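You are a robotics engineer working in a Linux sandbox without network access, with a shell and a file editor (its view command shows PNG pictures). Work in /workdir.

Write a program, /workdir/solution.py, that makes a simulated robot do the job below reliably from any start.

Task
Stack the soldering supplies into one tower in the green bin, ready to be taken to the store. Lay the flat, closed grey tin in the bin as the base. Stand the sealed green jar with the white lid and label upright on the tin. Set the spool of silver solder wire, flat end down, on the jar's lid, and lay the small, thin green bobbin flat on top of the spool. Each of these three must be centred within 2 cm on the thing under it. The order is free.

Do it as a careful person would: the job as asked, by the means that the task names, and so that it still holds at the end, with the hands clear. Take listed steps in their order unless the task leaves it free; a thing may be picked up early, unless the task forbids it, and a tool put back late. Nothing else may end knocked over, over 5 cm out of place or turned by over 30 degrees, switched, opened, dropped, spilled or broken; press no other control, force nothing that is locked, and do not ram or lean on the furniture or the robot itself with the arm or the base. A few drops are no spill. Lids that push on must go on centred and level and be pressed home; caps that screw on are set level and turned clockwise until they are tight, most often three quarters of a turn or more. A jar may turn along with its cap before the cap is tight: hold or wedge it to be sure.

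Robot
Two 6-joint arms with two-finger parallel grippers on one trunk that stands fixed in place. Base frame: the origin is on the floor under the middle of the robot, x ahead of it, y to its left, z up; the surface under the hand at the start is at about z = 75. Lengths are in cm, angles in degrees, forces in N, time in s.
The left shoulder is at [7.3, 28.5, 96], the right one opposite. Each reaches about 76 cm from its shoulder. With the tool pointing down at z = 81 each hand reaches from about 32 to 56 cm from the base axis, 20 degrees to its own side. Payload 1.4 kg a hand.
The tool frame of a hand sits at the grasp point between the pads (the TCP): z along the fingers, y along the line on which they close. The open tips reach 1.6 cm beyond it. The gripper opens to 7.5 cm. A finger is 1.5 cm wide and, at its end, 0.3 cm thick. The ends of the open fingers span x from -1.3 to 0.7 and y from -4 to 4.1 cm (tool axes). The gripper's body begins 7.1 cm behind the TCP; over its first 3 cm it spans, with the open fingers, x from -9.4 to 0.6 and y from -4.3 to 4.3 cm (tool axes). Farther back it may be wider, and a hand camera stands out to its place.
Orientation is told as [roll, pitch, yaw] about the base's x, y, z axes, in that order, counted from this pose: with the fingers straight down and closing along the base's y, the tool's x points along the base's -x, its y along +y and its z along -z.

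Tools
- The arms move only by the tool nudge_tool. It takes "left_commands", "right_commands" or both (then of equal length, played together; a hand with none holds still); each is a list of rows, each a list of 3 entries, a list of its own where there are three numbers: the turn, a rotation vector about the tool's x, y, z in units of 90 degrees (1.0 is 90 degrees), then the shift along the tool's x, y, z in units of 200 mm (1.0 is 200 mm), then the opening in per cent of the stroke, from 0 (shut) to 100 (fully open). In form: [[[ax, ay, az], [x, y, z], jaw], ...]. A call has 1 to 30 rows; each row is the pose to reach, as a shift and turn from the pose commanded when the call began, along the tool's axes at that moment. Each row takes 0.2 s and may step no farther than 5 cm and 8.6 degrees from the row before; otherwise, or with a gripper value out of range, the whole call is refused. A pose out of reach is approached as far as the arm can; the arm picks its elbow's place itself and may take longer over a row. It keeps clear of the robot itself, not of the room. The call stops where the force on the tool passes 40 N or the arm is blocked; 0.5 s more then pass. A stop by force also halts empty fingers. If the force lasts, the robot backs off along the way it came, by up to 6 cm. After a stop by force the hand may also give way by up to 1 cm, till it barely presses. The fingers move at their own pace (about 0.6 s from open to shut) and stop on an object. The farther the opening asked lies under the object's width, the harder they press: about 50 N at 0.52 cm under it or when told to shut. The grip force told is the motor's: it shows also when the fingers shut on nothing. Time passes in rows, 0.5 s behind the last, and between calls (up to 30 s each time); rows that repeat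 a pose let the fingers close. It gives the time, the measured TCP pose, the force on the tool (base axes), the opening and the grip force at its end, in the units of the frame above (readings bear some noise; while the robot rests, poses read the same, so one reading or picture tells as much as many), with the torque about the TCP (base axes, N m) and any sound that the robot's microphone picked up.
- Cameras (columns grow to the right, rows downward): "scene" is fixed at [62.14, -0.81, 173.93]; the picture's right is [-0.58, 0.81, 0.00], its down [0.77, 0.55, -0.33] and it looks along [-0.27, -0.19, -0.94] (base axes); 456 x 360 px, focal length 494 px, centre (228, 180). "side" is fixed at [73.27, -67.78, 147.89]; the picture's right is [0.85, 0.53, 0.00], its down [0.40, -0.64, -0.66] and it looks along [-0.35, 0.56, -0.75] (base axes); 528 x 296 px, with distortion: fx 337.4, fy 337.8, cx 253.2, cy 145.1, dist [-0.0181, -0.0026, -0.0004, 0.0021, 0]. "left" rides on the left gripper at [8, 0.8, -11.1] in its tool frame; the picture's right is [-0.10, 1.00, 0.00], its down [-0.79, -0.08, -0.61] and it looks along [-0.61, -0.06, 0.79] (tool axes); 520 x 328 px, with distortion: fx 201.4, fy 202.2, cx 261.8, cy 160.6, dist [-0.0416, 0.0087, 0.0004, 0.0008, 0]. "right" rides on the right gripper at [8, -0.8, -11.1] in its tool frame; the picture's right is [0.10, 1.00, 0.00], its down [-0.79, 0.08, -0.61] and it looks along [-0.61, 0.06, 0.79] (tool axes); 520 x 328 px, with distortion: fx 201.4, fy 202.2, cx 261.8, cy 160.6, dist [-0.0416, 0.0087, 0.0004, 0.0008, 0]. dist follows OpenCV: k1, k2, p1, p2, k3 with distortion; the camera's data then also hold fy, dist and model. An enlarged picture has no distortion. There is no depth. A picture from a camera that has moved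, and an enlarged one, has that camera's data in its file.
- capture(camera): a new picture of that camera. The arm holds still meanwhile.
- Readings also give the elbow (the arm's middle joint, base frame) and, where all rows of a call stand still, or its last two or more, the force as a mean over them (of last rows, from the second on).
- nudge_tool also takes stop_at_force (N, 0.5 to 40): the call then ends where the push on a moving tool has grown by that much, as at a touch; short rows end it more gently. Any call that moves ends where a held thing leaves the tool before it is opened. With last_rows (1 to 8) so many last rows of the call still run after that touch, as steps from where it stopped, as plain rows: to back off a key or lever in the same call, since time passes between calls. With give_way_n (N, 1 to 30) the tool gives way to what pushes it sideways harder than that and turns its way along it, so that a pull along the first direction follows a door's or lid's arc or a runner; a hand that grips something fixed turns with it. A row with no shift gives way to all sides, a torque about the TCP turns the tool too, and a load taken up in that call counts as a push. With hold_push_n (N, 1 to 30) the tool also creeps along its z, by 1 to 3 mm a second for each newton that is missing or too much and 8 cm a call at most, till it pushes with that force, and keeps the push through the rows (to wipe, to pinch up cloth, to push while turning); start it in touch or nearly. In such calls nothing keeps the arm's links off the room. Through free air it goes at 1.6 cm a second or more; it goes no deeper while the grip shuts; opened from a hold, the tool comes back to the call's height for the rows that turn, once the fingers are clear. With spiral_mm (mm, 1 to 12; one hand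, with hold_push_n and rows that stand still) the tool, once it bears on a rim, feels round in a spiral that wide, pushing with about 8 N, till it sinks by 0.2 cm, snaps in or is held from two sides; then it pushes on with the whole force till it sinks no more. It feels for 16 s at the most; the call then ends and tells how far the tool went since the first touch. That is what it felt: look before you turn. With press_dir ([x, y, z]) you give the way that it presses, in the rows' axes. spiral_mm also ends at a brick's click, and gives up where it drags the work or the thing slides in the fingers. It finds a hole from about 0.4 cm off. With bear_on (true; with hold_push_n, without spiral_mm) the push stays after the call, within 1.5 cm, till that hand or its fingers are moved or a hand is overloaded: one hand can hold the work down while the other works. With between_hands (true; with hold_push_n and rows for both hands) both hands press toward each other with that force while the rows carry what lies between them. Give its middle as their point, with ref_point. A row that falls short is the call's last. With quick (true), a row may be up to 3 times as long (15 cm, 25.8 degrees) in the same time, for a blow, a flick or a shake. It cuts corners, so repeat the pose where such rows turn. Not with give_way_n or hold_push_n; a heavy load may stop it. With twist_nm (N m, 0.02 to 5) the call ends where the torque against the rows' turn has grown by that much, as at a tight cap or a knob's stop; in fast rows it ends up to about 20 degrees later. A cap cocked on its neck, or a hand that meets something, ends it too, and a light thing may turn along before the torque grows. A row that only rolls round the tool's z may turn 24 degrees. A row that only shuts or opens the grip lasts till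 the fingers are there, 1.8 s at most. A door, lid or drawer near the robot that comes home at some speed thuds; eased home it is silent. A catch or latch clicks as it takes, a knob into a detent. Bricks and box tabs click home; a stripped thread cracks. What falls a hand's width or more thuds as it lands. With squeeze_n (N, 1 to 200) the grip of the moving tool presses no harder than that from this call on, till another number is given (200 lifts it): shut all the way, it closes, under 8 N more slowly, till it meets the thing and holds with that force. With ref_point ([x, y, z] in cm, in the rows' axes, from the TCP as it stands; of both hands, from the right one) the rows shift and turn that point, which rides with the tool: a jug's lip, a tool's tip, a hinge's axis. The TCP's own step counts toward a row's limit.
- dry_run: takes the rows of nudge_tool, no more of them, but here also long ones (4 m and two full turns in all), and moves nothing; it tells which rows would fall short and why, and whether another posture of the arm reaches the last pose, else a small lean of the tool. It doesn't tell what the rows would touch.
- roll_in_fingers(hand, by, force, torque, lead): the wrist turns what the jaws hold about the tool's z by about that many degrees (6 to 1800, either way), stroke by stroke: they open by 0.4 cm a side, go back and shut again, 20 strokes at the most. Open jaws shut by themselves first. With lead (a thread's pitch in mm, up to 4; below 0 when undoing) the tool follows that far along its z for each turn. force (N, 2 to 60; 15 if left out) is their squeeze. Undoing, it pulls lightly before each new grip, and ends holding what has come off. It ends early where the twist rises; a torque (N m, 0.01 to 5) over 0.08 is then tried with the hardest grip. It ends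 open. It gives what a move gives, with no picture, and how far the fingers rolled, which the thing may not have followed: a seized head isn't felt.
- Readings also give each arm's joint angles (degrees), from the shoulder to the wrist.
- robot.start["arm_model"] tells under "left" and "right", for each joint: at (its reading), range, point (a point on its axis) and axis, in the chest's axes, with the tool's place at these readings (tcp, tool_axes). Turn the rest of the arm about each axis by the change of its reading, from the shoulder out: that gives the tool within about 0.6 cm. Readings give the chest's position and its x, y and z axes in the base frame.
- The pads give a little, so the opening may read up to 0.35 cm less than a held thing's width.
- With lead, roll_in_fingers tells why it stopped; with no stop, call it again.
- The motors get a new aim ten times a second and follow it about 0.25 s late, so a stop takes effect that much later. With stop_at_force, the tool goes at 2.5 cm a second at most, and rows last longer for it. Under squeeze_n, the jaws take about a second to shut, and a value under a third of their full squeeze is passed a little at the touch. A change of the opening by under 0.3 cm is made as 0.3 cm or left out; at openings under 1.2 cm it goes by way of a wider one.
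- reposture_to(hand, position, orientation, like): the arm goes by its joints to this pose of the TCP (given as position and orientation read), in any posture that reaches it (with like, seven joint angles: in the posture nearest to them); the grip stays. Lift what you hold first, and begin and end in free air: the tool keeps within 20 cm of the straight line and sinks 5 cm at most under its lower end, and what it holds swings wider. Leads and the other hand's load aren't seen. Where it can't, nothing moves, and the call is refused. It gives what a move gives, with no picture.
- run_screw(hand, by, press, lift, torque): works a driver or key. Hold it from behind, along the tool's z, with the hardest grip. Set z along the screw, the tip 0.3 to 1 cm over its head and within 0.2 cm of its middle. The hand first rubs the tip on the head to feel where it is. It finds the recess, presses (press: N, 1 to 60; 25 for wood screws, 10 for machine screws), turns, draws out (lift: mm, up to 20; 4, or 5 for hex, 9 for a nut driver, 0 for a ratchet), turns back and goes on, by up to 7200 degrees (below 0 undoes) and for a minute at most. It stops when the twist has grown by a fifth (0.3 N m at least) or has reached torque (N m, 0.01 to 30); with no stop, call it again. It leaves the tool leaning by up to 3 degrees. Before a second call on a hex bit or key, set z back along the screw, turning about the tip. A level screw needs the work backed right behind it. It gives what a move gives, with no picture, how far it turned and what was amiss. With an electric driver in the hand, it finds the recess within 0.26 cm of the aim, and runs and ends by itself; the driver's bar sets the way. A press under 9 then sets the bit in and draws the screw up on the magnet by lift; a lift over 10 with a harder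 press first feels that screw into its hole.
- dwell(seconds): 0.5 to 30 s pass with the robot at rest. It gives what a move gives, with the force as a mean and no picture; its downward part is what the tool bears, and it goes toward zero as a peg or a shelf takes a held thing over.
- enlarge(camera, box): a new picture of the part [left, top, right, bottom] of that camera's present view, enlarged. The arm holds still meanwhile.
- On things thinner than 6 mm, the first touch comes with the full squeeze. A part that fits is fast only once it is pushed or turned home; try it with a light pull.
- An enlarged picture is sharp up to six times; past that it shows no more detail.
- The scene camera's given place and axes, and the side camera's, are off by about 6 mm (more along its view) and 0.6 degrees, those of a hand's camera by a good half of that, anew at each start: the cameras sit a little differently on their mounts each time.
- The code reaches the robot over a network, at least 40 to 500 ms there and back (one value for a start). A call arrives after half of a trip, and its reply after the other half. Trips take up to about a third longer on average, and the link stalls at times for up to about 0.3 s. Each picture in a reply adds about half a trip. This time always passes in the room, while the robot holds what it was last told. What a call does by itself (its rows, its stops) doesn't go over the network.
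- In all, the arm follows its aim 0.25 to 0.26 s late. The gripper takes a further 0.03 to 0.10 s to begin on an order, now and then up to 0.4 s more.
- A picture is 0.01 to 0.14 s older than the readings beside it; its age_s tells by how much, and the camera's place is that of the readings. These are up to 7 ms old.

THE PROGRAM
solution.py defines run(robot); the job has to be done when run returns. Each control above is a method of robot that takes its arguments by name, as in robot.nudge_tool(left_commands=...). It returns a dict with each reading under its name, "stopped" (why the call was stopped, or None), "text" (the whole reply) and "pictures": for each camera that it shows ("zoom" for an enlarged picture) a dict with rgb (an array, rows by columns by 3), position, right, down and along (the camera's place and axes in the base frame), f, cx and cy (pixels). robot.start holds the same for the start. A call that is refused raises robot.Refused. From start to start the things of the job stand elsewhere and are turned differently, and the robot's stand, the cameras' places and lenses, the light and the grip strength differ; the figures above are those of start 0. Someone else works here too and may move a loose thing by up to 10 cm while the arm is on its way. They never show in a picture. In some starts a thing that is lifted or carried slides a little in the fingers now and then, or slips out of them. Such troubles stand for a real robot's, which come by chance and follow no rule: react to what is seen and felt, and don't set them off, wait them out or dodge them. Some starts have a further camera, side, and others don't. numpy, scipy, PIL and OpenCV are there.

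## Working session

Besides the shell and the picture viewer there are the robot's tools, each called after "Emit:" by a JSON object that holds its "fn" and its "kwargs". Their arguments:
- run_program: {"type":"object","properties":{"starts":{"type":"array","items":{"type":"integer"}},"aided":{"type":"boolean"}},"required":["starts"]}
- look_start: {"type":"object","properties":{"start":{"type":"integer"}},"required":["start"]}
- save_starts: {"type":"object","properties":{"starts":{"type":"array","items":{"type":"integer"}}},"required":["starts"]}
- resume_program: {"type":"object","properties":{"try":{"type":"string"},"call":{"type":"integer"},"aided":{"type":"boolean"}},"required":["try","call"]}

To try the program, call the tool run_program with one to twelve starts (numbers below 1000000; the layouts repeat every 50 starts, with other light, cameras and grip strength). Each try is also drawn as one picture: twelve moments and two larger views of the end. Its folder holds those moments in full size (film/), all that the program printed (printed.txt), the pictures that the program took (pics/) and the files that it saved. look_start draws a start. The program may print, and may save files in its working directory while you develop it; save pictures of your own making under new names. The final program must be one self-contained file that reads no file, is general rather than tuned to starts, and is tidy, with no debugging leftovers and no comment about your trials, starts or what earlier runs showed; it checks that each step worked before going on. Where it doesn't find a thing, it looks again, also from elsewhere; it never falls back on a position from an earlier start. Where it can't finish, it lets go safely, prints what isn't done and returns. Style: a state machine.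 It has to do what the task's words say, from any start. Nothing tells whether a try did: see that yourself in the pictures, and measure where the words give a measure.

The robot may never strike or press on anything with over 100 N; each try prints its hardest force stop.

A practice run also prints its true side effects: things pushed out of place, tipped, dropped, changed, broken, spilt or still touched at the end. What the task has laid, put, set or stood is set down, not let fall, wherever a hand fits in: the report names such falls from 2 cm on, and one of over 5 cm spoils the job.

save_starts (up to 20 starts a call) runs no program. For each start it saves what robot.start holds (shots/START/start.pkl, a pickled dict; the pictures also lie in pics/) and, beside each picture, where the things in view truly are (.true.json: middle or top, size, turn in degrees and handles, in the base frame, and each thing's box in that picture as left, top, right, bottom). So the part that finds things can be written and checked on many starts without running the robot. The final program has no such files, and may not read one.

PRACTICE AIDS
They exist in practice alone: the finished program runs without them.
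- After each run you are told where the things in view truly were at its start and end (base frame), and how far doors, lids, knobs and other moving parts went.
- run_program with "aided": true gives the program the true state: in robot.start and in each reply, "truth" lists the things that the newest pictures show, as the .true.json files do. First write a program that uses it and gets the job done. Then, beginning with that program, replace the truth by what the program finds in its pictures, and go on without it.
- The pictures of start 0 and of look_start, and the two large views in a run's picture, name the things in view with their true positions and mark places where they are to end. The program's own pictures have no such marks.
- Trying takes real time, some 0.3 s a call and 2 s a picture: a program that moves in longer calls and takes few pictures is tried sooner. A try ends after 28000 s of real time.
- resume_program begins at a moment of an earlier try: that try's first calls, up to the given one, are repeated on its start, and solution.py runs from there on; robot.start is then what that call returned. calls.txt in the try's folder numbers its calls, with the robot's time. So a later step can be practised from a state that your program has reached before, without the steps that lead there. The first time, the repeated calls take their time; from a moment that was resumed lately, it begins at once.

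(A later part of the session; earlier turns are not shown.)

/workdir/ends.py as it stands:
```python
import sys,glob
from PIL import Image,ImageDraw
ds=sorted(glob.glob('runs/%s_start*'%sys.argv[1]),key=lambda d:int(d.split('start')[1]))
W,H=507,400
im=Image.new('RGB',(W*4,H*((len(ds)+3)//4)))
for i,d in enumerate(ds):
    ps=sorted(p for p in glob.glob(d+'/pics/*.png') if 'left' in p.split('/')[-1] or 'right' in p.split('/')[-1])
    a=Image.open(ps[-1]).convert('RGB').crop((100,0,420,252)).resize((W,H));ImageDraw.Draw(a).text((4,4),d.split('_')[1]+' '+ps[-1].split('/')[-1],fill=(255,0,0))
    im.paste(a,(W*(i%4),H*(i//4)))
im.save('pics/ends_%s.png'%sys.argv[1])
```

View /workdir/pics/ends_049.png

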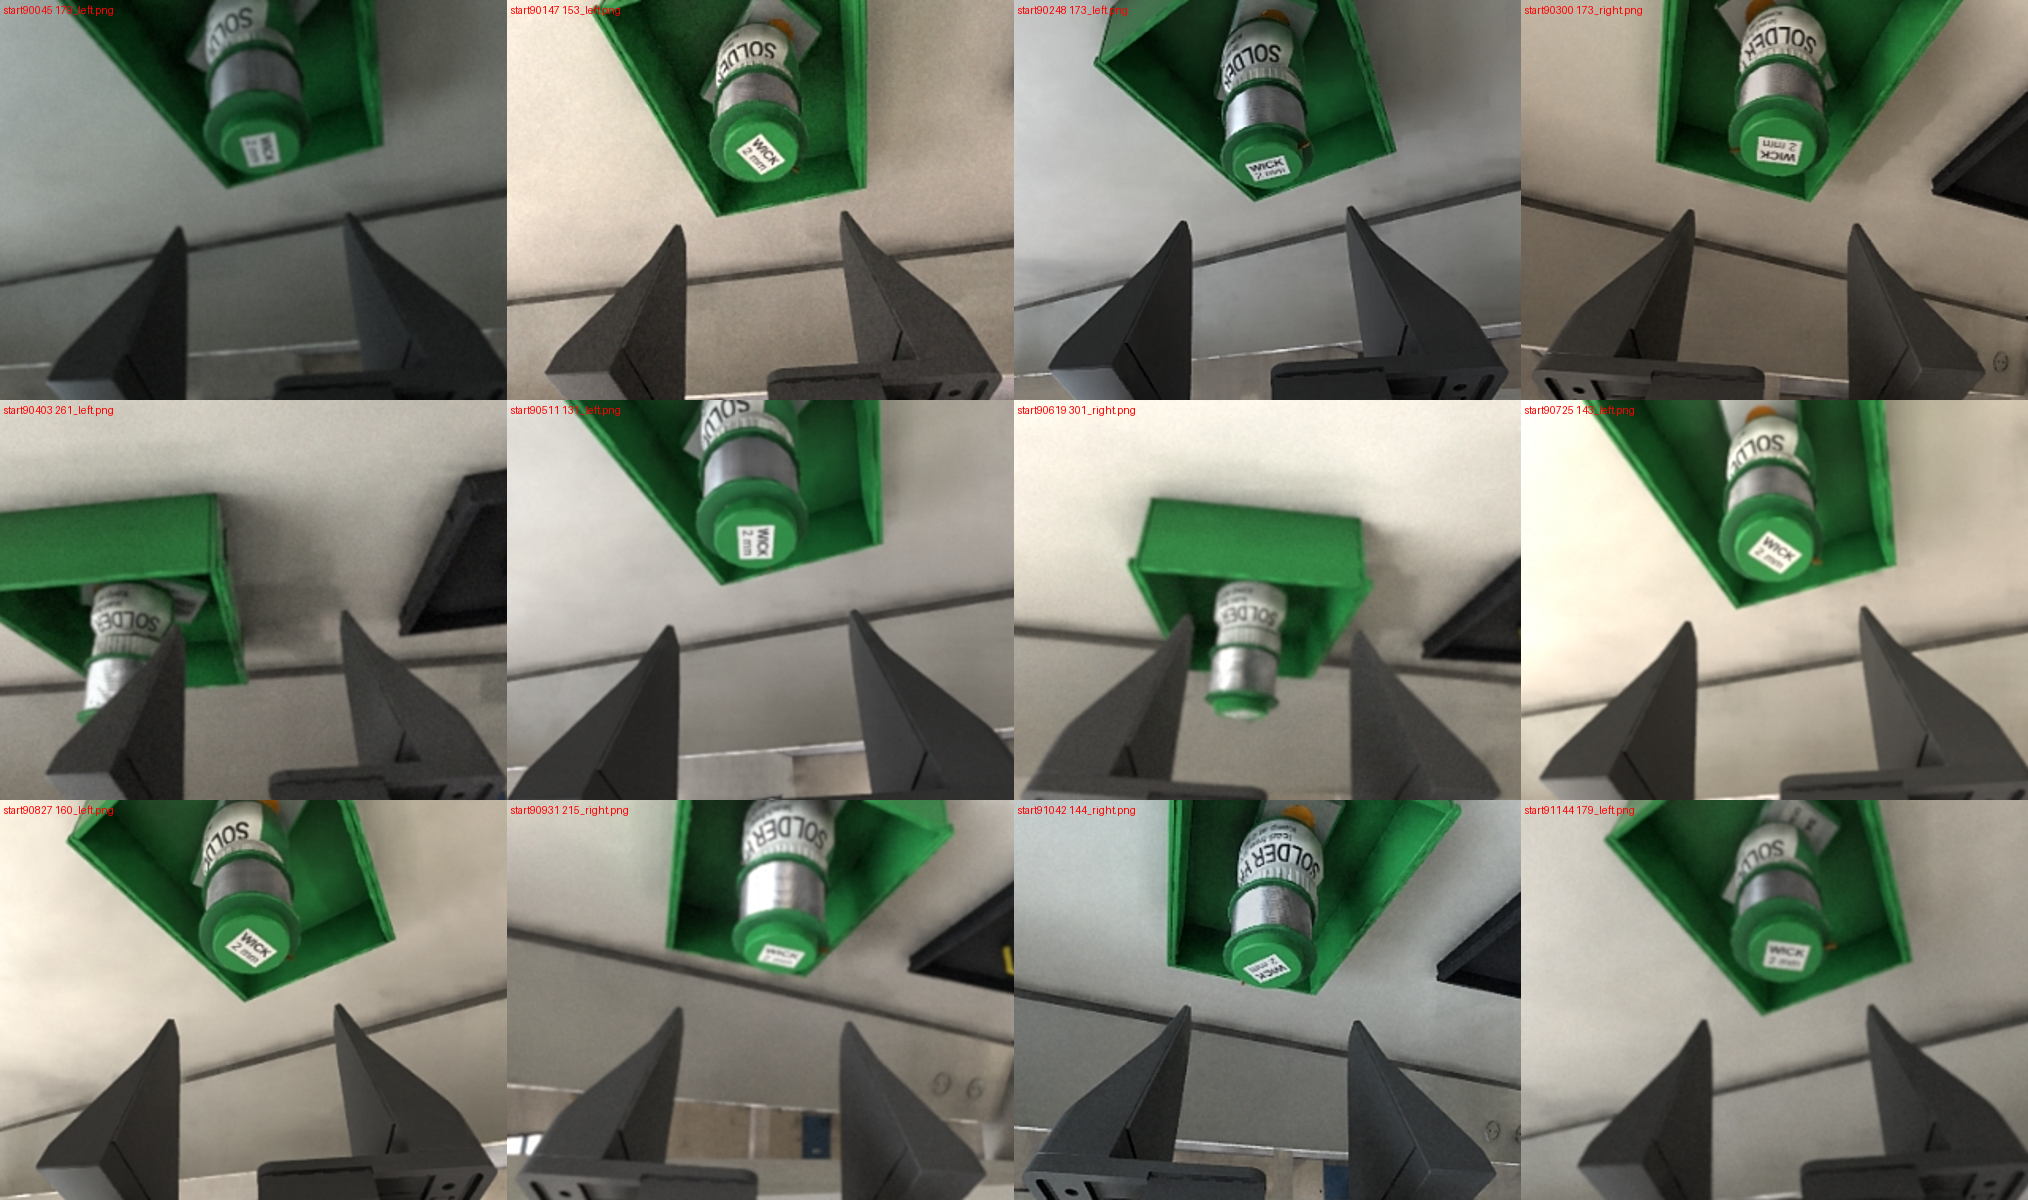

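```bash
cd /workdir && for d in runs/049_*; do echo "== $d"; cat $d/printed.txt | tail -8; done
```

```text
== runs/049_start90045
left hand, tin: set it on the tower
left hand, jar: set it on the tower
left hand, spool: set it on the tower
left hand, spool: set it on the tower
CARRY: the left arm stopped in row 6 (left hand): the held thing left the tool; the commanded pose is now the measured one
left hand, spool: set it on the tower
left hand, bobbin: set it on the tower
The tower stands in the bin.
== runs/049_start90147
right hand, tin: put it down at a better place
left hand, tin: set it on the tower
left hand, jar: set it on the tower
left hand, spool: set it on the tower
left hand, bobbin: set it on the tower
The tower stands in the bin.
== runs/049_start90248
right hand, tin: put it down at a better place
left hand, tin: set it on the tower
GRASP: the left arm stopped in row 8 (left hand): the held thing left the tool; the commanded pose is now the measured one
left hand, tin: set it on the tower
left hand, jar: set it on the tower
left hand, spool: set it on the tower
left hand, bobbin: set it on the tower
The tower stands in the bin.
== runs/049_start90300
GRASP: the right arm stopped in row 8 (right hand): the held thing left the tool; the commanded pose is now the measured one
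right hand, jar: set it on the tower
right hand, spool: set it on the tower
GRASP: the right arm stopped in row 8 (right hand): the held thing left the tool; the commanded pose is now the measured one
right hand, spool: set it on the tower
right hand, spool: set it on the tower
right hand, bobbin: set it on the tower
The tower stands in the bin.
== runs/049_start90403
right hand, bin: slide it along the bench
right hand, tin: put it down at a better place
right hand, tin: set it on the tower
right hand, jar: set it on the tower
left hand, spool: set it on the tower
left hand, bobbin: set it on the tower
left hand, bin: slide it along the bench
The tower stands in the bin.
== runs/049_start90511
left hand, tin: set it on the tower
left hand, jar: set it on the tower
left hand, spool: set it on the tower
left hand, bobbin: set it on the tower
The tower stands in the bin.
== runs/049_start90619
right hand, tin: push it to where it can be gripped
right hand, tin: set it on the tower
right hand, tin: set it on the tower
right hand, jar: set it on the tower
right hand, spool: set it on the tower
right hand, bobbin: set it on the tower
right hand, bin: slide it along the bench
The tower stands in the bin.
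== runs/049_start90725
right hand, tin: push it to where it can be gripped
left hand, tin: set it on the tower
left hand, jar: set it on the tower
left hand, spool: set it on the tower
left hand, bobbin: set it on the tower
The tower stands in the bin.
== runs/049_start90827
right hand, tin: put it down at a better place
left hand, tin: set it on the tower
left hand, jar: set it on the tower
left hand, spool: set it on the tower
left hand, bobbin: set it on the tower
The tower stands in the bin.
== runs/049_start90931
right hand, tin: push it to where it can be gripped
right hand, tin: push it to where it can be gripped
right hand, jar: put it down at a better place
right hand, tin: set it on the tower
right hand, jar: set it on the tower
right hand, spool: set it on the tower
right hand, bobbin: set it on the tower
The tower stands in the bin.
== runs/049_start91042
right hand, tin: push it to where it can be gripped
right hand, tin: push it to where it can be gripped
right hand, tin: set it on the tower
right hand, jar: set it on the tower
right hand, spool: set it on the tower
right hand, bobbin: set it on the tower
The tower stands in the bin.
== runs/049_start91144
right hand, tin: put it down at a better place
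left hand, tin: set it on the tower
left hand, jar: set it on the tower
left hand, spool: set it on the tower
GRASP: the left arm stopped in row 6 (left hand): the held thing left the tool; the commanded pose is now the measured one
left hand, spool: set it on the tower
left hand, bobbin: set it on the tower
The tower stands in the bin.
```

```bash
cd /workdir && ls runs/049_start90403 runs/049_start90619; for d in runs/049_*; do echo "== $d: $(grep -c 'left the tool' $d/printed.txt) / $(wc -l < $d/printed.txt)"; done; cat runs/049_start90403/printed.txt; echo; cat runs/049_start90619/printed.txt; echo; cat runs/049_start90300/printed.txt; grep -il 'slip\|slid' runs/049_*/*.* 2>/dev/null
```

```text
runs/049_start90403:
calls.txt
film
film.png
pics
printed.txt
solution.py

runs/049_start90619:
calls.txt
film
film.png
pics
printed.txt
solution.py
== runs/049_start90045: 1 / 9
== runs/049_start90147: 0 / 6
== runs/049_start90248: 1 / 8
== runs/049_start90300: 2 / 10
== runs/049_start90403: 1 / 12
== runs/049_start90511: 0 / 5
== runs/049_start90619: 1 / 16
== runs/049_start90725: 0 / 6
== runs/049_start90827: 0 / 6
== runs/049_start90931: 0 / 10
== runs/049_start91042: 0 / 7
== runs/049_start91144: 1 / 9
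right hand, bobbin: put it down at a better place
right hand, jar: put it down at a better place
CARRY: the right arm stopped in row 6 (right hand): the held thing left the tool; the commanded pose is now the measured one
left hand, jar: put it down at a better place
right hand, bin: slide it along the bench
right hand, tin: put it down at a better place
right hand, tin: set it on the tower
right hand, jar: set it on the tower
left hand, spool: set it on the tower
left hand, bobbin: set it on the tower
left hand, bin: slide it along the bench
The tower stands in the bin.

left hand, spool: put it down at a better place
GRASP: the left arm stopped in row 7 (left hand): the held thing left the tool; the commanded pose is now the measured one
right hand, spool: put it down at a better place
right hand, jar: put it down at a better place
right hand, jar: put it down at a better place
right hand, jar: put it down at a better place
left hand, bin: slide it along the bench
right hand, tin: push it to where it can be gripped
right hand, tin: push it to where it can be gripped
right hand, tin: set it on the tower
right hand, tin: set it on the tower
right hand, jar: set it on the tower
right hand, spool: set it on the tower
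right hand, bobbin: set it on the tower
right hand, bin: slide it along the bench
The tower stands in the bin.

right hand, tin: set it on the tower
right hand, jar: set it on the tower
GRASP: the right arm stopped in row 8 (right hand): the held thing left the tool; the commanded pose is now the measured one
right hand, jar: set it on the tower
right hand, spool: set it on the tower
GRASP: the right arm stopped in row 8 (right hand): the held thing left the tool; the commanded pose is now the measured one
right hand, spool: set it on the tower
right hand, spool: set it on the tower
right hand, bobbin: set it on the tower
The tower stands in the bin.
runs/049_start90045/solution.py
runs/049_start90147/solution.py
runs/049_start90248/solution.py
runs/049_start90300/solution.py
runs/049_start90403/printed.txt
runs/049_start90403/solution.py
runs/049_start90511/solution.py
runs/049_start90619/printed.txt
runs/049_start90619/solution.py
runs/049_start90725/solution.py
runs/049_start90827/solution.py
runs/049_start90931/printed.txt
runs/049_start90931/solution.py
runs/049_start91042/solution.py
runs/049_start91144/solution.py
```

Emit:
{"fn": "run_program", "kwargs": {"starts": [92001,92106,92209,92313,92416,92520,92623,92728,92832,92935,93038,93149]}}

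```text
start 92001: the program ran to its end; ended at 284 s after 174 calls; force stops 0; side effects: none; picture: runs/050_start92001/film.png
truly, at the start (base frame, cm): desiccant tin middle [69.7, -13.3, 75.7], turned 42.0 degrees; green pass bin 901 top [61.2, 5.0, 75.4], turned -86.0 degrees; cold paste jar middle [43.2, 3.0, 78.0], turned -30.0 degrees; solder spool middle [35.0, 20.0, 77.0], turned 7.0 degrees; solder wick bobbin middle [35.6, -14.9, 75.4], turned 22.0 degrees; lid middle [43.2, 3.0, 80.6], turned -30.0 degrees; pin headers box middle [50.0, -70.0, 78.0], turned -60.0 degrees; green pass bin middle [61.2, 5.0, 78.0], turned -86.0 degrees; small transformer middle [56.5, 36.6, 77.7], turned -88.0 degrees
truly, at the end (base frame, cm): desiccant tin middle [59.6, 4.9, 76.1], turned 5.0 degrees; green pass bin 901 top [61.2, 5.0, 75.4], turned -86.0 degrees; cold paste jar middle [59.5, 5.3, 79.8], turned 22.0 degrees; solder spool middle [59.5, 5.1, 85.1], turned 17.0 degrees; solder wick bobbin middle [59.4, 5.2, 87.6], turned 89.0 degrees; small transformer middle [56.0, 43.5, 77.7], turned -79.0 degrees; pin headers box middle [50.0, -70.0, 78.0], turned -60.0 degrees; black antistatic tray middle [56.2, 40.0, 76.2], turned -83.0 degrees; small transformer middle [56.5, 36.6, 77.7], turned -88.0 degrees
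right hand, tin: push it to where it can be gripped
right hand, jar: put it down at a better place
right hand, tin: set it on the tower
GRASP: the right arm stopped in row 7 (right hand): the held thing left the tool; the commanded pose is now the measured one
right hand, tin: set it on the tower
left hand, jar: set it on the tower
left hand, spool: set it on the tower
left hand, bobbin: set it on the tower
GRASP: the bobbin is not under the hand
left hand, bobbin: set it on the tower
The tower stands in the bin.

start 92106: the program ran to its end; ended at 250 s after 135 calls; force stops 0; side effects: none; picture: runs/050_start92106/film.png
truly, at the start (base frame, cm): desiccant tin middle [54.5, 2.0, 75.7], turned 42.0 degrees; green pass bin 901 top [55.0, 17.3, 75.4], turned -86.0 degrees; cold paste jar middle [37.0, 15.3, 78.0], turned -30.0 degrees; solder spool middle [43.2, 33.2, 77.0], turned 87.0 degrees; solder wick bobbin middle [36.4, 4.4, 75.4], turned 149.0 degrees; lid middle [37.0, 15.3, 80.6], turned -30.0 degrees; green pass bin middle [55.0, 17.3, 78.0], turned -86.0 degrees; small transformer middle [50.3, 48.9, 77.7], turned -88.0 degrees; pin headers box middle [50.0, -70.0, 78.0], turned -60.0 degrees; black antistatic tray middle [50.0, 52.3, 76.2], turned -83.0 degrees; small transformer middle [49.8, 55.8, 77.7], turned -79.0 degrees
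truly, at the end (base frame, cm): desiccant tin middle [53.1, 17.3, 76.1], turned -46.0 degrees; cold paste jar middle [52.9, 17.5, 79.8], turned -23.0 degrees; solder spool middle [52.7, 17.4, 85.1], turned 4.0 degrees; solder wick bobbin middle [52.7, 17.4, 87.6], turned 173.0 degrees; small transformer middle [50.3, 48.9, 77.7], turned -88.0 degrees; small transformer middle [49.8, 55.8, 77.7], turned -79.0 degrees; black antistatic tray middle [50.0, 52.3, 76.2], turned -83.0 degrees; pin headers box middle [50.0, -70.0, 78.0], turned -60.0 degrees; lid middle [52.9, 17.5, 82.4], turned -23.0 degrees
right hand, tin: put it down at a better place
left hand, tin: set it on the tower
left hand, jar: set it on the tower
left hand, spool: set it on the tower
left hand, bobbin: set it on the tower
left hand, bobbin: set it on the tower
The tower stands in the bin.

start 92209: the program ran to its end; ended at 251 s after 143 calls; force stops 0; side effects: none; picture: runs/050_start92209/film.png
truly, at the start (base frame, cm): desiccant tin middle [50.1, -15.6, 75.7], turned -3.0 degrees; green pass bin 901 top [58.5, 10.0, 75.4], turned -86.0 degrees; cold paste jar middle [40.5, 8.0, 78.0], turned -30.0 degrees; solder spool middle [36.0, 19.0, 77.0], turned -18.0 degrees; solder wick bobbin middle [33.5, -10.5, 75.4], turned 49.0 degrees; lid middle [40.5, 8.0, 80.6], turned -30.0 degrees; green pass bin middle [58.5, 10.0, 78.0], turned -86.0 degrees; small transformer middle [53.8, 41.6, 77.7], turned -88.0 degrees; pin headers box middle [50.0, -65.0, 78.0], turned -60.0 degrees; black antistatic tray middle [53.5, 45.0, 76.2], turned -83.0 degrees; small transformer middle [53.3, 48.5, 77.7], turned -79.0 degrees
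truly, at the end (base frame, cm): desiccant tin middle [57.3, 9.7, 76.1], turned 5.0 degrees; green pass bin 901 top [58.5, 10.0, 75.4], turned -86.0 degrees; cold paste jar middle [57.0, 10.0, 79.8], turned -4.0 degrees; solder spool middle [56.6, 10.0, 85.1], turned -4.0 degrees; solder wick bobbin middle [56.7, 10.1, 87.6], turned 83.0 degrees; small transformer middle [53.3, 48.5, 77.7], turned -79.0 degrees; pin headers box middle [50.0, -65.0, 78.0], turned -60.0 degrees; small transformer middle [53.8, 41.6, 77.7], turned -88.0 degrees; black antistatic tray middle [53.5, 45.0, 76.2], turned -83.0 degrees
right hand, tin: put it down at a better place
right hand, tin: put it down at a better place
right hand, tin: put it down at a better place
left hand, tin: set it on the tower
left hand, jar: set it on the tower
left hand, spool: set it on the tower
left hand, bobbin: set it on the tower
The tower stands in the bin.

start 92313: the program ran to its end; ended at 346 s after 205 calls; force stops 0; side effects: none; picture: runs/050_start92313/film.png
truly, at the start (base frame, cm): desiccant tin middle [61.2, -21.3, 75.7], turned 32.0 degrees; green pass bin 901 top [70.5, 0.0, 75.4], turned -86.0 degrees; cold paste jar middle [52.5, -2.0, 78.0], turned -30.0 degrees; solder spool middle [50.6, 7.2, 77.0], turned -112.0 degrees; solder wick bobbin middle [44.8, -12.8, 75.4], turned -52.0 degrees; lid middle [52.5, -2.0, 80.6], turned -30.0 degrees
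truly, at the end (base frame, cm): desiccant tin middle [66.4, 2.1, 76.1], turned 8.0 degrees; green pass bin 901 top [68.0, 2.0, 75.4], turned -82.0 degrees; cold paste jar middle [66.1, 2.6, 79.8], turned -23.0 degrees; solder spool middle [65.5, 2.7, 85.1], turned -93.0 degrees; solder wick bobbin middle [65.3, 3.0, 87.6], turned -57.0 degrees; pin headers box middle [55.0, -75.0, 78.0], turned -60.0 degrees; small transformer middle [65.3, 38.5, 77.7], turned -79.0 degrees; black antistatic tray middle [65.5, 35.0, 76.2], turned -83.0 degrees
right hand, jar: put it down at a better place
GRASP: the right arm stopped in row 10 (right hand): the held thing left the tool; the commanded pose is now the measured one
left hand, spool: put it down at a better place
left hand, jar: put it down at a better place
left hand, bin: slide it along the bench
right hand, tin: set it on the tower
left hand, jar: set it on the tower
left hand, spool: set it on the tower
left hand, bobbin: set it on the tower
right hand, bin: slide it along the bench
The tower stands in the bin.

start 92416: the program ran to its end; ended at 210 s after 130 calls; force stops 0; side effects: none; picture: runs/050_start92416/film.png
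truly, at the start (base frame, cm): desiccant tin middle [62.9, -16.9, 75.7], turned 9.0 degrees; green pass bin 901 top [60.0, 9.2, 75.4], turned -86.0 degrees; cold paste jar middle [42.0, 7.2, 78.0], turned -30.0 degrees; solder spool middle [37.3, 29.3, 77.0], turned 176.0 degrees; solder wick bobbin middle [39.1, -2.6, 75.4], turned 122.0 degrees; lid middle [42.0, 7.2, 80.6], turned -30.0 degrees; green pass bin middle [60.0, 9.2, 78.0], turned -86.0 degrees; small transformer middle [55.3, 40.8, 77.7], turned -88.0 degrees; black antistatic tray middle [55.0, 44.2, 76.2], turned -83.0 degrees; small transformer middle [54.8, 47.7, 77.7], turned -79.0 degrees; pin headers box middle [55.0, -75.0, 78.0], turned -60.0 degrees
truly, at the end (base frame, cm): desiccant tin middle [58.4, 9.2, 76.1], turned -1.0 degrees; cold paste jar middle [58.3, 9.3, 79.8], turned -19.0 degrees; solder spool middle [58.2, 9.2, 85.1], turned 156.0 degrees; solder wick bobbin middle [58.0, 9.4, 87.6], turned 145.0 degrees; small transformer middle [54.8, 47.7, 77.7], turned -79.0 degrees; small transformer middle [55.3, 40.8, 77.7], turned -88.0 degrees; black antistatic tray middle [55.0, 44.2, 76.2], turned -83.0 degrees; pin headers box middle [55.0, -75.0, 78.0], turned -60.0 degrees
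right hand, tin: put it down at a better place
left hand, tin: set it on the tower
left hand, jar: set it on the tower
left hand, spool: set it on the tower
left hand, bobbin: set it on the tower
The tower stands in the bin.

start 92520: the program ran to its end; ended at 301 s after 163 calls; force stops 0; side effects: none; picture: runs/050_start92520/film.png
truly, at the start (base frame, cm): desiccant tin middle [49.4, -35.4, 75.7], turned 20.0 degrees; green pass bin 901 top [60.0, -13.5, 75.4], turned -86.0 degrees; cold paste jar middle [42.0, -15.5, 78.0], turned -30.0 degrees; solder spool middle [33.3, -4.9, 77.0], turned -162.0 degrees; solder wick bobbin middle [38.8, -23.9, 75.4], turned 4.0 degrees; lid middle [42.0, -15.5, 80.6], turned -30.0 degrees; small transformer middle [55.3, 18.1, 77.7], turned -88.0 degrees; black antistatic tray middle [55.0, 21.5, 76.2], turned -83.0 degrees; small transformer middle [54.8, 25.0, 77.7], turned -79.0 degrees; green pass bin middle [60.0, -13.5, 78.0], turned -86.0 degrees
truly, at the end (base frame, cm): desiccant tin middle [58.5, -13.7, 76.1], turned 53.0 degrees; green pass bin 901 top [60.0, -13.5, 75.4], turned -86.0 degrees; cold paste jar middle [58.3, -14.1, 79.8], turned -29.0 degrees; solder spool middle [58.2, -14.4, 85.1], turned -126.0 degrees; solder wick bobbin middle [57.9, -14.5, 87.6], turned 10.0 degrees; pin headers box middle [55.0, -75.0, 78.0], turned -60.0 degrees; small transformer middle [54.8, 25.0, 77.7], turned -79.0 degrees; black antistatic tray middle [55.0, 21.5, 76.2], turned -83.0 degrees
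right hand, tin: set it on the tower
GRASP: the tin is not under the hand
right hand, tin: set it on the tower
right hand, jar: set it on the tower
right hand, spool: set it on the tower
CARRY: the right arm stopped in row 7 (right hand): the held thing left the tool; the commanded pose is now the measured one
right hand, toppled spool: stand it up
right hand, spool: set it on the tower
right hand, bobbin: set it on the tower
The tower stands in the bin.

start 92623: the program ran to its end; ended at 170 s after 111 calls; force stops 0; side effects: none; picture: runs/050_start92623/film.png
truly, at the start (base frame, cm): desiccant tin middle [56.3, -16.8, 75.7], turned 25.0 degrees; green pass bin 901 top [55.0, -2.4, 75.4], turned -86.0 degrees; cold paste jar middle [37.0, -4.4, 78.0], turned -30.0 degrees; solder spool middle [41.3, 12.9, 77.0], turned 158.0 degrees; solder wick bobbin middle [44.3, -25.7, 75.4], turned -69.0 degrees; lid middle [37.0, -4.4, 80.6], turned -30.0 degrees; small transformer middle [50.3, 29.2, 77.7], turned -88.0 degrees; green pass bin middle [55.0, -2.4, 78.0], turned -86.0 degrees; black antistatic tray middle [50.0, 32.6, 76.2], turned -83.0 degrees; small transformer middle [49.8, 36.1, 77.7], turned -79.0 degrees
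truly, at the end (base frame, cm): desiccant tin middle [53.4, -2.4, 76.1], turned 63.0 degrees; green pass bin 901 top [55.0, -2.4, 75.4], turned -86.0 degrees; cold paste jar middle [53.2, -2.6, 79.8], turned -40.0 degrees; solder spool middle [53.0, -2.8, 85.1], turned 138.0 degrees; solder wick bobbin middle [52.8, -2.8, 87.6], turned -38.0 degrees; small transformer middle [49.8, 36.1, 77.7], turned -79.0 degrees; pin headers box middle [50.0, -65.0, 78.0], turned -60.0 degrees; black antistatic tray middle [50.0, 32.6, 76.2], turned -83.0 degrees; small transformer middle [50.3, 29.2, 77.7], turned -88.0 degrees
right hand, tin: set it on the tower
right hand, jar: set it on the tower
right hand, spool: set it on the tower
right hand, bobbin: set it on the tower
right hand, bobbin: set it on the tower
The tower stands in the bin.

start 92728: the program ran to its end; ended at 216 s after 120 calls; force stops 0; side effects: none; picture: runs/050_start92728/film.png
truly, at the start (base frame, cm): desiccant tin middle [55.6, -6.4, 75.7], turned -95.0 degrees; green pass bin 901 top [50.0, 18.8, 75.4], turned -86.0 degrees; cold paste jar middle [32.0, 16.8, 78.0], turned -30.0 degrees; solder spool middle [33.7, 31.9, 77.0], turned 57.0 degrees; solder wick bobbin middle [40.0, 2.6, 75.4], turned -37.0 degrees; lid middle [32.0, 16.8, 80.6], turned -30.0 degrees; green pass bin middle [50.0, 18.8, 78.0], turned -86.0 degrees; small transformer middle [45.3, 50.4, 77.7], turned -88.0 degrees; black antistatic tray middle [45.0, 53.8, 76.2], turned -83.0 degrees; small transformer middle [44.8, 57.3, 77.7], turned -79.0 degrees; pin headers box middle [45.0, -70.0, 78.0], turned -60.0 degrees
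truly, at the end (base frame, cm): desiccant tin middle [50.7, 18.6, 76.1], turned -56.0 degrees; green pass bin 901 top [50.0, 18.8, 75.4], turned -86.0 degrees; cold paste jar middle [50.6, 18.7, 79.8], turned 13.0 degrees; solder spool middle [50.4, 18.6, 85.1], turned 39.0 degrees; solder wick bobbin middle [50.3, 18.8, 87.6], turned 18.0 degrees; small transformer middle [45.3, 50.4, 77.7], turned -88.0 degrees; small transformer middle [44.8, 57.3, 77.7], turned -79.0 degrees; black antistatic tray middle [45.0, 53.8, 76.2], turned -83.0 degrees; pin headers box middle [45.0, -70.0, 78.0], turned -60.0 degrees; lid middle [50.6, 18.7, 82.4], turned 13.0 degrees; green pass bin middle [50.0, 18.8, 78.0], turned -86.0 degrees
right hand, tin: push it to where it can be gripped
left hand, tin: set it on the tower
left hand, jar: set it on the tower
left hand, spool: set it on the tower
left hand, bobbin: set it on the tower
The tower stands in the bin.

start 92832: the program ran to its end; ended at 166 s after 111 calls; force stops 0; side effects: none; picture: runs/050_start92832/film.png
truly, at the start (base frame, cm): desiccant tin middle [48.3, 1.0, 75.7], turned -119.0 degrees; green pass bin 901 top [55.0, 20.7, 75.4], turned -86.0 degrees; cold paste jar middle [37.0, 18.7, 78.0], turned -30.0 degrees; solder spool middle [29.0, 38.4, 77.0], turned -145.0 degrees; solder wick bobbin middle [31.1, -2.2, 75.4], turned -91.0 degrees; lid middle [37.0, 18.7, 80.6], turned -30.0 degrees; green pass bin middle [55.0, 20.7, 78.0], turned -86.0 degrees; small transformer middle [50.3, 52.3, 77.7], turned -88.0 degrees; black antistatic tray middle [50.0, 55.7, 76.2], turned -83.0 degrees; small transformer middle [49.8, 59.2, 77.7], turned -79.0 degrees;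 pin headers box middle [50.0, -70.0, 78.0], turned -60.0 degrees
truly, at the end (base frame, cm): desiccant tin middle [53.4, 20.6, 76.1], turned -46.0 degrees; green pass bin 901 top [55.0, 20.7, 75.4], turned -86.0 degrees; cold paste jar middle [53.3, 20.8, 79.8], turned -21.0 degrees; solder spool middle [53.1, 20.7, 85.1], turned 166.0 degrees; solder wick bobbin middle [52.9, 20.9, 87.6], turned -48.0 degrees; small transformer middle [50.3, 52.3, 77.7], turned -88.0 degrees; small transformer middle [49.8, 59.2, 77.7], turned -79.0 degrees; black antistatic tray middle [50.0, 55.7, 76.2], turned -83.0 degrees; pin headers box middle [50.0, -70.0, 78.0], turned -60.0 degrees; lid middle [53.3, 20.8, 82.4], turned -21.0 degrees; green pass bin middle [55.0, 20.7, 78.0], turned -86.0 degrees
left hand, tin: set it on the tower
left hand, jar: set it on the tower
left hand, spool: set it on the tower
left hand, spool: set it on the tower
left hand, spool: set it on the tower
left hand, bobbin: set it on the tower
The tower stands in the bin.

start 92935: the program ran to its end; ended at 366 s after 202 calls; force stops 0; side effects: none; picture: runs/050_start92935/film.png
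truly, at the start (base frame, cm): desiccant tin middle [71.4, -20.8, 75.7], turned -137.0 degrees; green pass bin 901 top [76.6, 0.0, 75.4], turned -86.0 degrees; cold paste jar middle [58.6, -2.0, 78.0], turned -30.0 degrees; solder spool middle [60.4, 14.2, 77.0], turned -178.0 degrees; solder wick bobbin middle [56.0, -18.8, 75.4], turned 100.0 degrees; lid middle [58.6, -2.0, 80.6], turned -30.0 degrees
truly, at the end (base frame, cm): desiccant tin middle [73.9, 0.0, 76.1], turned -173.0 degrees; green pass bin 901 top [74.4, -0.1, 75.4], turned -85.0 degrees; cold paste jar middle [73.4, -0.4, 79.8], turned -30.0 degrees; solder spool middle [73.1, -0.3, 85.1], turned 170.0 degrees; solder wick bobbin middle [73.1, -0.3, 87.6], turned 115.0 degrees; pin headers box middle [55.0, -75.0, 78.0], turned -60.0 degrees
right hand, jar: put it down at a better place
right hand, bin: slide it along the bench
right hand, tin: push it to where it can be gripped
right hand, jar: put it down at a better place
right hand, tin: set it on the tower
right hand, tin: set it on the tower
right hand, jar: set it on the tower
left hand, spool: set it on the tower
right hand, bobbin: set it on the tower
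right hand, bin: slide it along the bench
The tower stands in the bin.

start 93038: the program ran to its end; ended at 205 s after 131 calls; force stops 0; side effects: none; picture: runs/050_start93038/film.png
truly, at the start (base frame, cm): desiccant tin middle [55.0, 3.9, 75.7], turned -125.0 degrees; green pass bin 901 top [55.0, 22.8, 75.4], turned -86.0 degrees; cold paste jar middle [37.0, 20.8, 78.0], turned -30.0 degrees; solder spool middle [28.8, 39.4, 77.0], turned -67.0 degrees; solder wick bobbin middle [45.1, 7.7, 75.4], turned -161.0 degrees; lid middle [37.0, 20.8, 80.6], turned -30.0 degrees; green pass bin middle [55.0, 22.8, 78.0], turned -86.0 degrees; small transformer middle [50.3, 54.4, 77.7], turned -88.0 degrees; pin headers box middle [50.0, -70.0, 78.0], turned -60.0 degrees; black antistatic tray middle [50.0, 57.8, 76.2], turned -83.0 degrees
truly, at the end (base frame, cm): desiccant tin middle [53.3, 22.8, 76.1], turned 125.0 degrees; green pass bin 901 top [55.0, 22.8, 75.4], turned -86.0 degrees; cold paste jar middle [53.2, 23.0, 79.8], turned -22.0 degrees; solder spool middle [53.2, 23.0, 85.1], turned -141.0 degrees; solder wick bobbin middle [53.1, 23.1, 87.6], turned -95.0 degrees; small transformer middle [50.3, 54.4, 77.7], turned -88.0 degrees; small transformer middle [49.8, 61.3, 77.7], turned -79.0 degrees; black antistatic tray middle [50.0, 57.8, 76.2], turned -83.0 degrees; pin headers box middle [50.0, -70.0, 78.0], turned -60.0 degrees; lid middle [53.2, 23.0, 82.4], turned -22.0 degrees; green pass bin middle [55.0, 22.8, 78.0], turned -86.0 degrees
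right hand, tin: put it down at a better place
left hand, tin: set it on the tower
left hand, jar: set it on the tower
left hand, spool: set it on the tower
left hand, bobbin: set it on the tower
The tower stands in the bin.

start 93149: the program ran to its end; ended at 236 s after 130 calls; force stops 0; side effects: none; picture: runs/050_start93149/film.png
truly, at the start (base frame, cm): desiccant tin middle [50.6, -14.2, 75.7], turned 180.0 degrees; green pass bin 901 top [55.0, 14.9, 75.4], turned -86.0 degrees; cold paste jar middle [37.0, 12.9, 78.0], turned -30.0 degrees; solder spool middle [38.7, 26.0, 77.0], turned 139.0 degrees; solder wick bobbin middle [42.4, -5.6, 75.4], turned -38.0 degrees; lid middle [37.0, 12.9, 80.6], turned -30.0 degrees; green pass bin middle [55.0, 14.9, 78.0], turned -86.0 degrees; pin headers box middle [50.0, -65.0, 78.0], turned -60.0 degrees; small transformer middle [50.3, 46.5, 77.7], turned -88.0 degrees
truly, at the end (base frame, cm): desiccant tin middle [53.3, 15.0, 76.1], turned 135.0 degrees; green pass bin 901 top [55.0, 14.9, 75.4], turned -86.0 degrees; cold paste jar middle [53.2, 15.1, 79.8], turned -3.0 degrees; solder spool middle [53.0, 15.0, 85.1], turned 129.0 degrees; solder wick bobbin middle [53.0, 15.1, 87.6], turned -12.0 degrees; small transformer middle [49.8, 53.4, 77.7], turned -79.0 degrees; small transformer middle [50.3, 46.5, 77.7], turned -88.0 degrees; black antistatic tray middle [50.0, 49.9, 76.2], turned -83.0 degrees; pin headers box middle [50.0, -65.0, 78.0], turned -60.0 degrees; lid middle [53.2, 15.1, 82.4], turned -3.0 degrees
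right hand, tin: put it down at a better place
left hand, tin: set it on the tower
left hand, jar: set it on the tower
left hand, spool: set it on the tower
left hand, bobbin: set it on the tower
The tower stands in the bin.
```

```bash
cd /workdir && cat > /tmp/m50.py <<'E'
import numpy as np
D={92001:[(59.6,4.9),(59.5,5.3),(59.5,5.1),(59.4,5.2)],
92106:[(53.1,17.3),(52.9,17.5),(52.7,17.4),(52.7,17.4)],
92209:[(57.3,9.7),(57.0,10.0),(56.6,10.0),(56.7,10.1)],
92313:[(66.4,2.1),(66.1,2.6),(65.5,2.7),(65.3,3.0)],
92416:[(58.4,9.2),(58.3,9.3),(58.2,9.2),(58.0,9.4)],
92520:[(58.5,-13.7),(58.3,-14.1),(58.2,-14.4),(57.9,-14.5)],
92623:[(53.4,-2.4),(53.2,-2.6),(53.0,-2.8),(52.8,-2.8)],
92728:[(50.7,18.6),(50.6,18.7),(50.4,18.6),(50.3,18.8)],
92832:[(53.4,20.6),(53.3,20.8),(53.1,20.7),(52.9,20.9)],
92935:[(73.9,0.0),(73.4,-0.4),(73.1,-0.3),(73.1,-0.3)],
93038:[(53.3,22.8),(53.2,23.0),(53.2,23.0),(53.1,23.1)],
93149:[(53.3,15.0),(53.2,15.1),(53.0,15.0),(53.0,15.1)]}
for k,v in D.items(): print(k,np.round(np.linalg.norm(np.diff(np.array(v),axis=0),axis=1),2))
print('bin 92313',np.hypot(2.5,2.0),'92935',np.hypot(2.2,.1))
E
python3 /tmp/m50.py; for d in runs/050_*; do echo "$d slips: $(grep -c 'left the tool' $d/printed.txt) same file: $(cmp -s $d/solution.py solution.py && echo yes || echo no)"; done; python3 ends.py 050; grep -nE "open\(|pickle|truth|np\.save|imwrite|\.save\(" solution.py; grep -nE "^(import|from) " solution.py
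```

```text
92001 [0.41 0.2  0.14]
92106 [0.28 0.22 0.  ]
92209 [0.42 0.4  0.14]
92313 [0.58 0.61 0.36]
92416 [0.14 0.14 0.28]
92520 [0.45 0.32 0.32]
92623 [0.28 0.28 0.2 ]
92728 [0.14 0.22 0.22]
92832 [0.22 0.22 0.28]
92935 [0.64 0.32 0.  ]
93038 [0.22 0.   0.14]
93149 [0.14 0.22 0.1 ]
bin 92313 3.2015621187164243 92935 2.202271554554524
runs/050_start92001 slips: 1 same file: yes
runs/050_start92106 slips: 0 same file: yes
runs/050_start92209 slips: 0 same file: yes
runs/050_start92313 slips: 1 same file: yes
runs/050_start92416 slips: 0 same file: yes
runs/050_start92520 slips: 1 same file: yes
runs/050_start92623 slips: 0 same file: yes
runs/050_start92728 slips: 0 same file: yes
runs/050_start92832 slips: 0 same file: yes
runs/050_start92935 slips: 0 same file: yes
runs/050_start93038 slips: 0 same file: yes
runs/050_start93149 slips: 0 same file: yes
6:import contextlib
7:import dataclasses
8:import enum
9:import functools
10:import itertools
12:import cv2
13:import numpy as np
14:from scipy.sparse.csgraph import dijkstra
15:from scipy.spatial.distance import cdist
16:from scipy.spatial.transform import Rotation
```

View /workdir/runs/050_start92520/film.png

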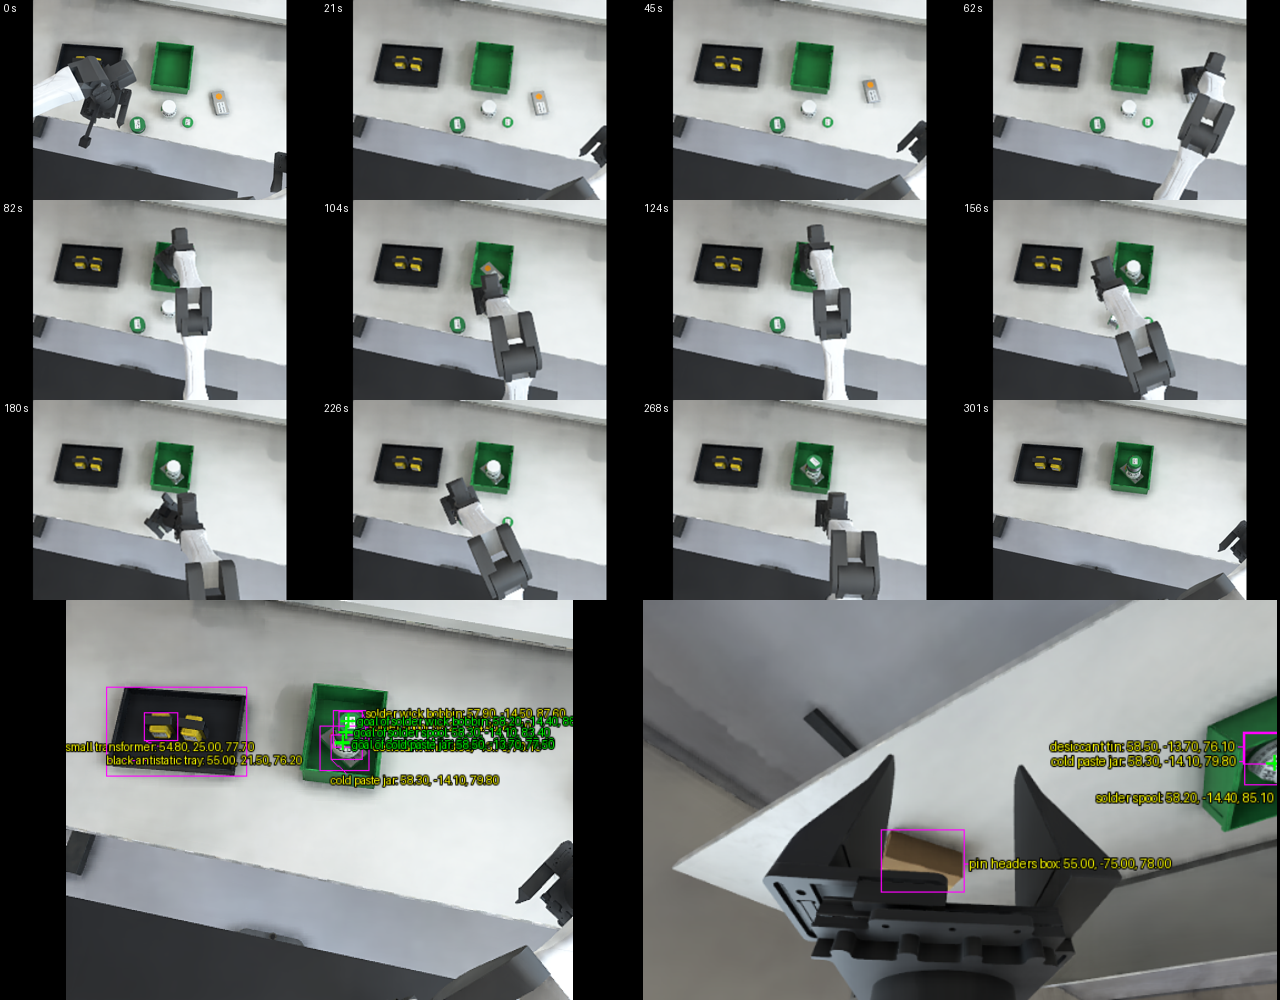

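View /workdir/pics/ends_050.png

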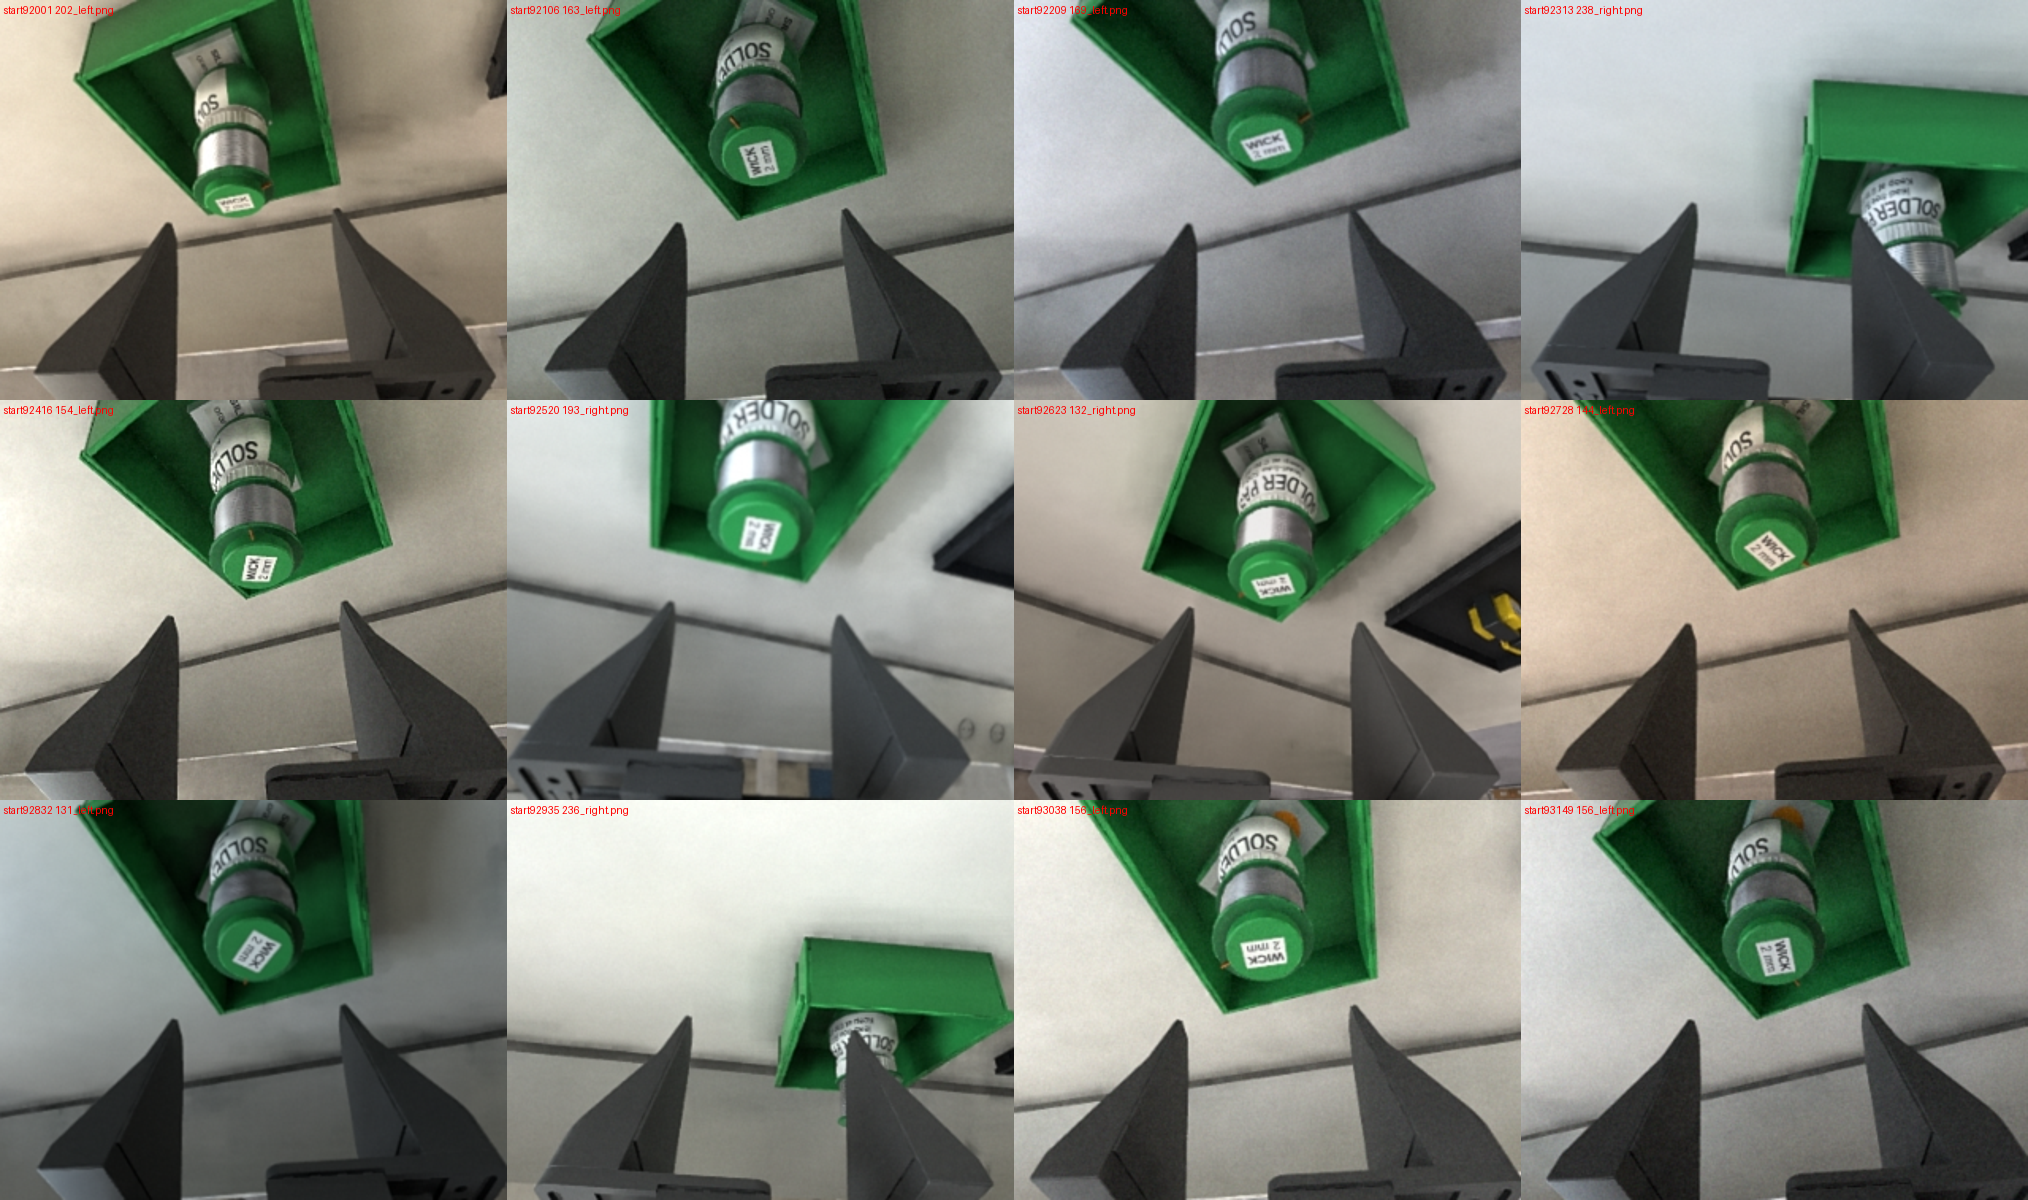

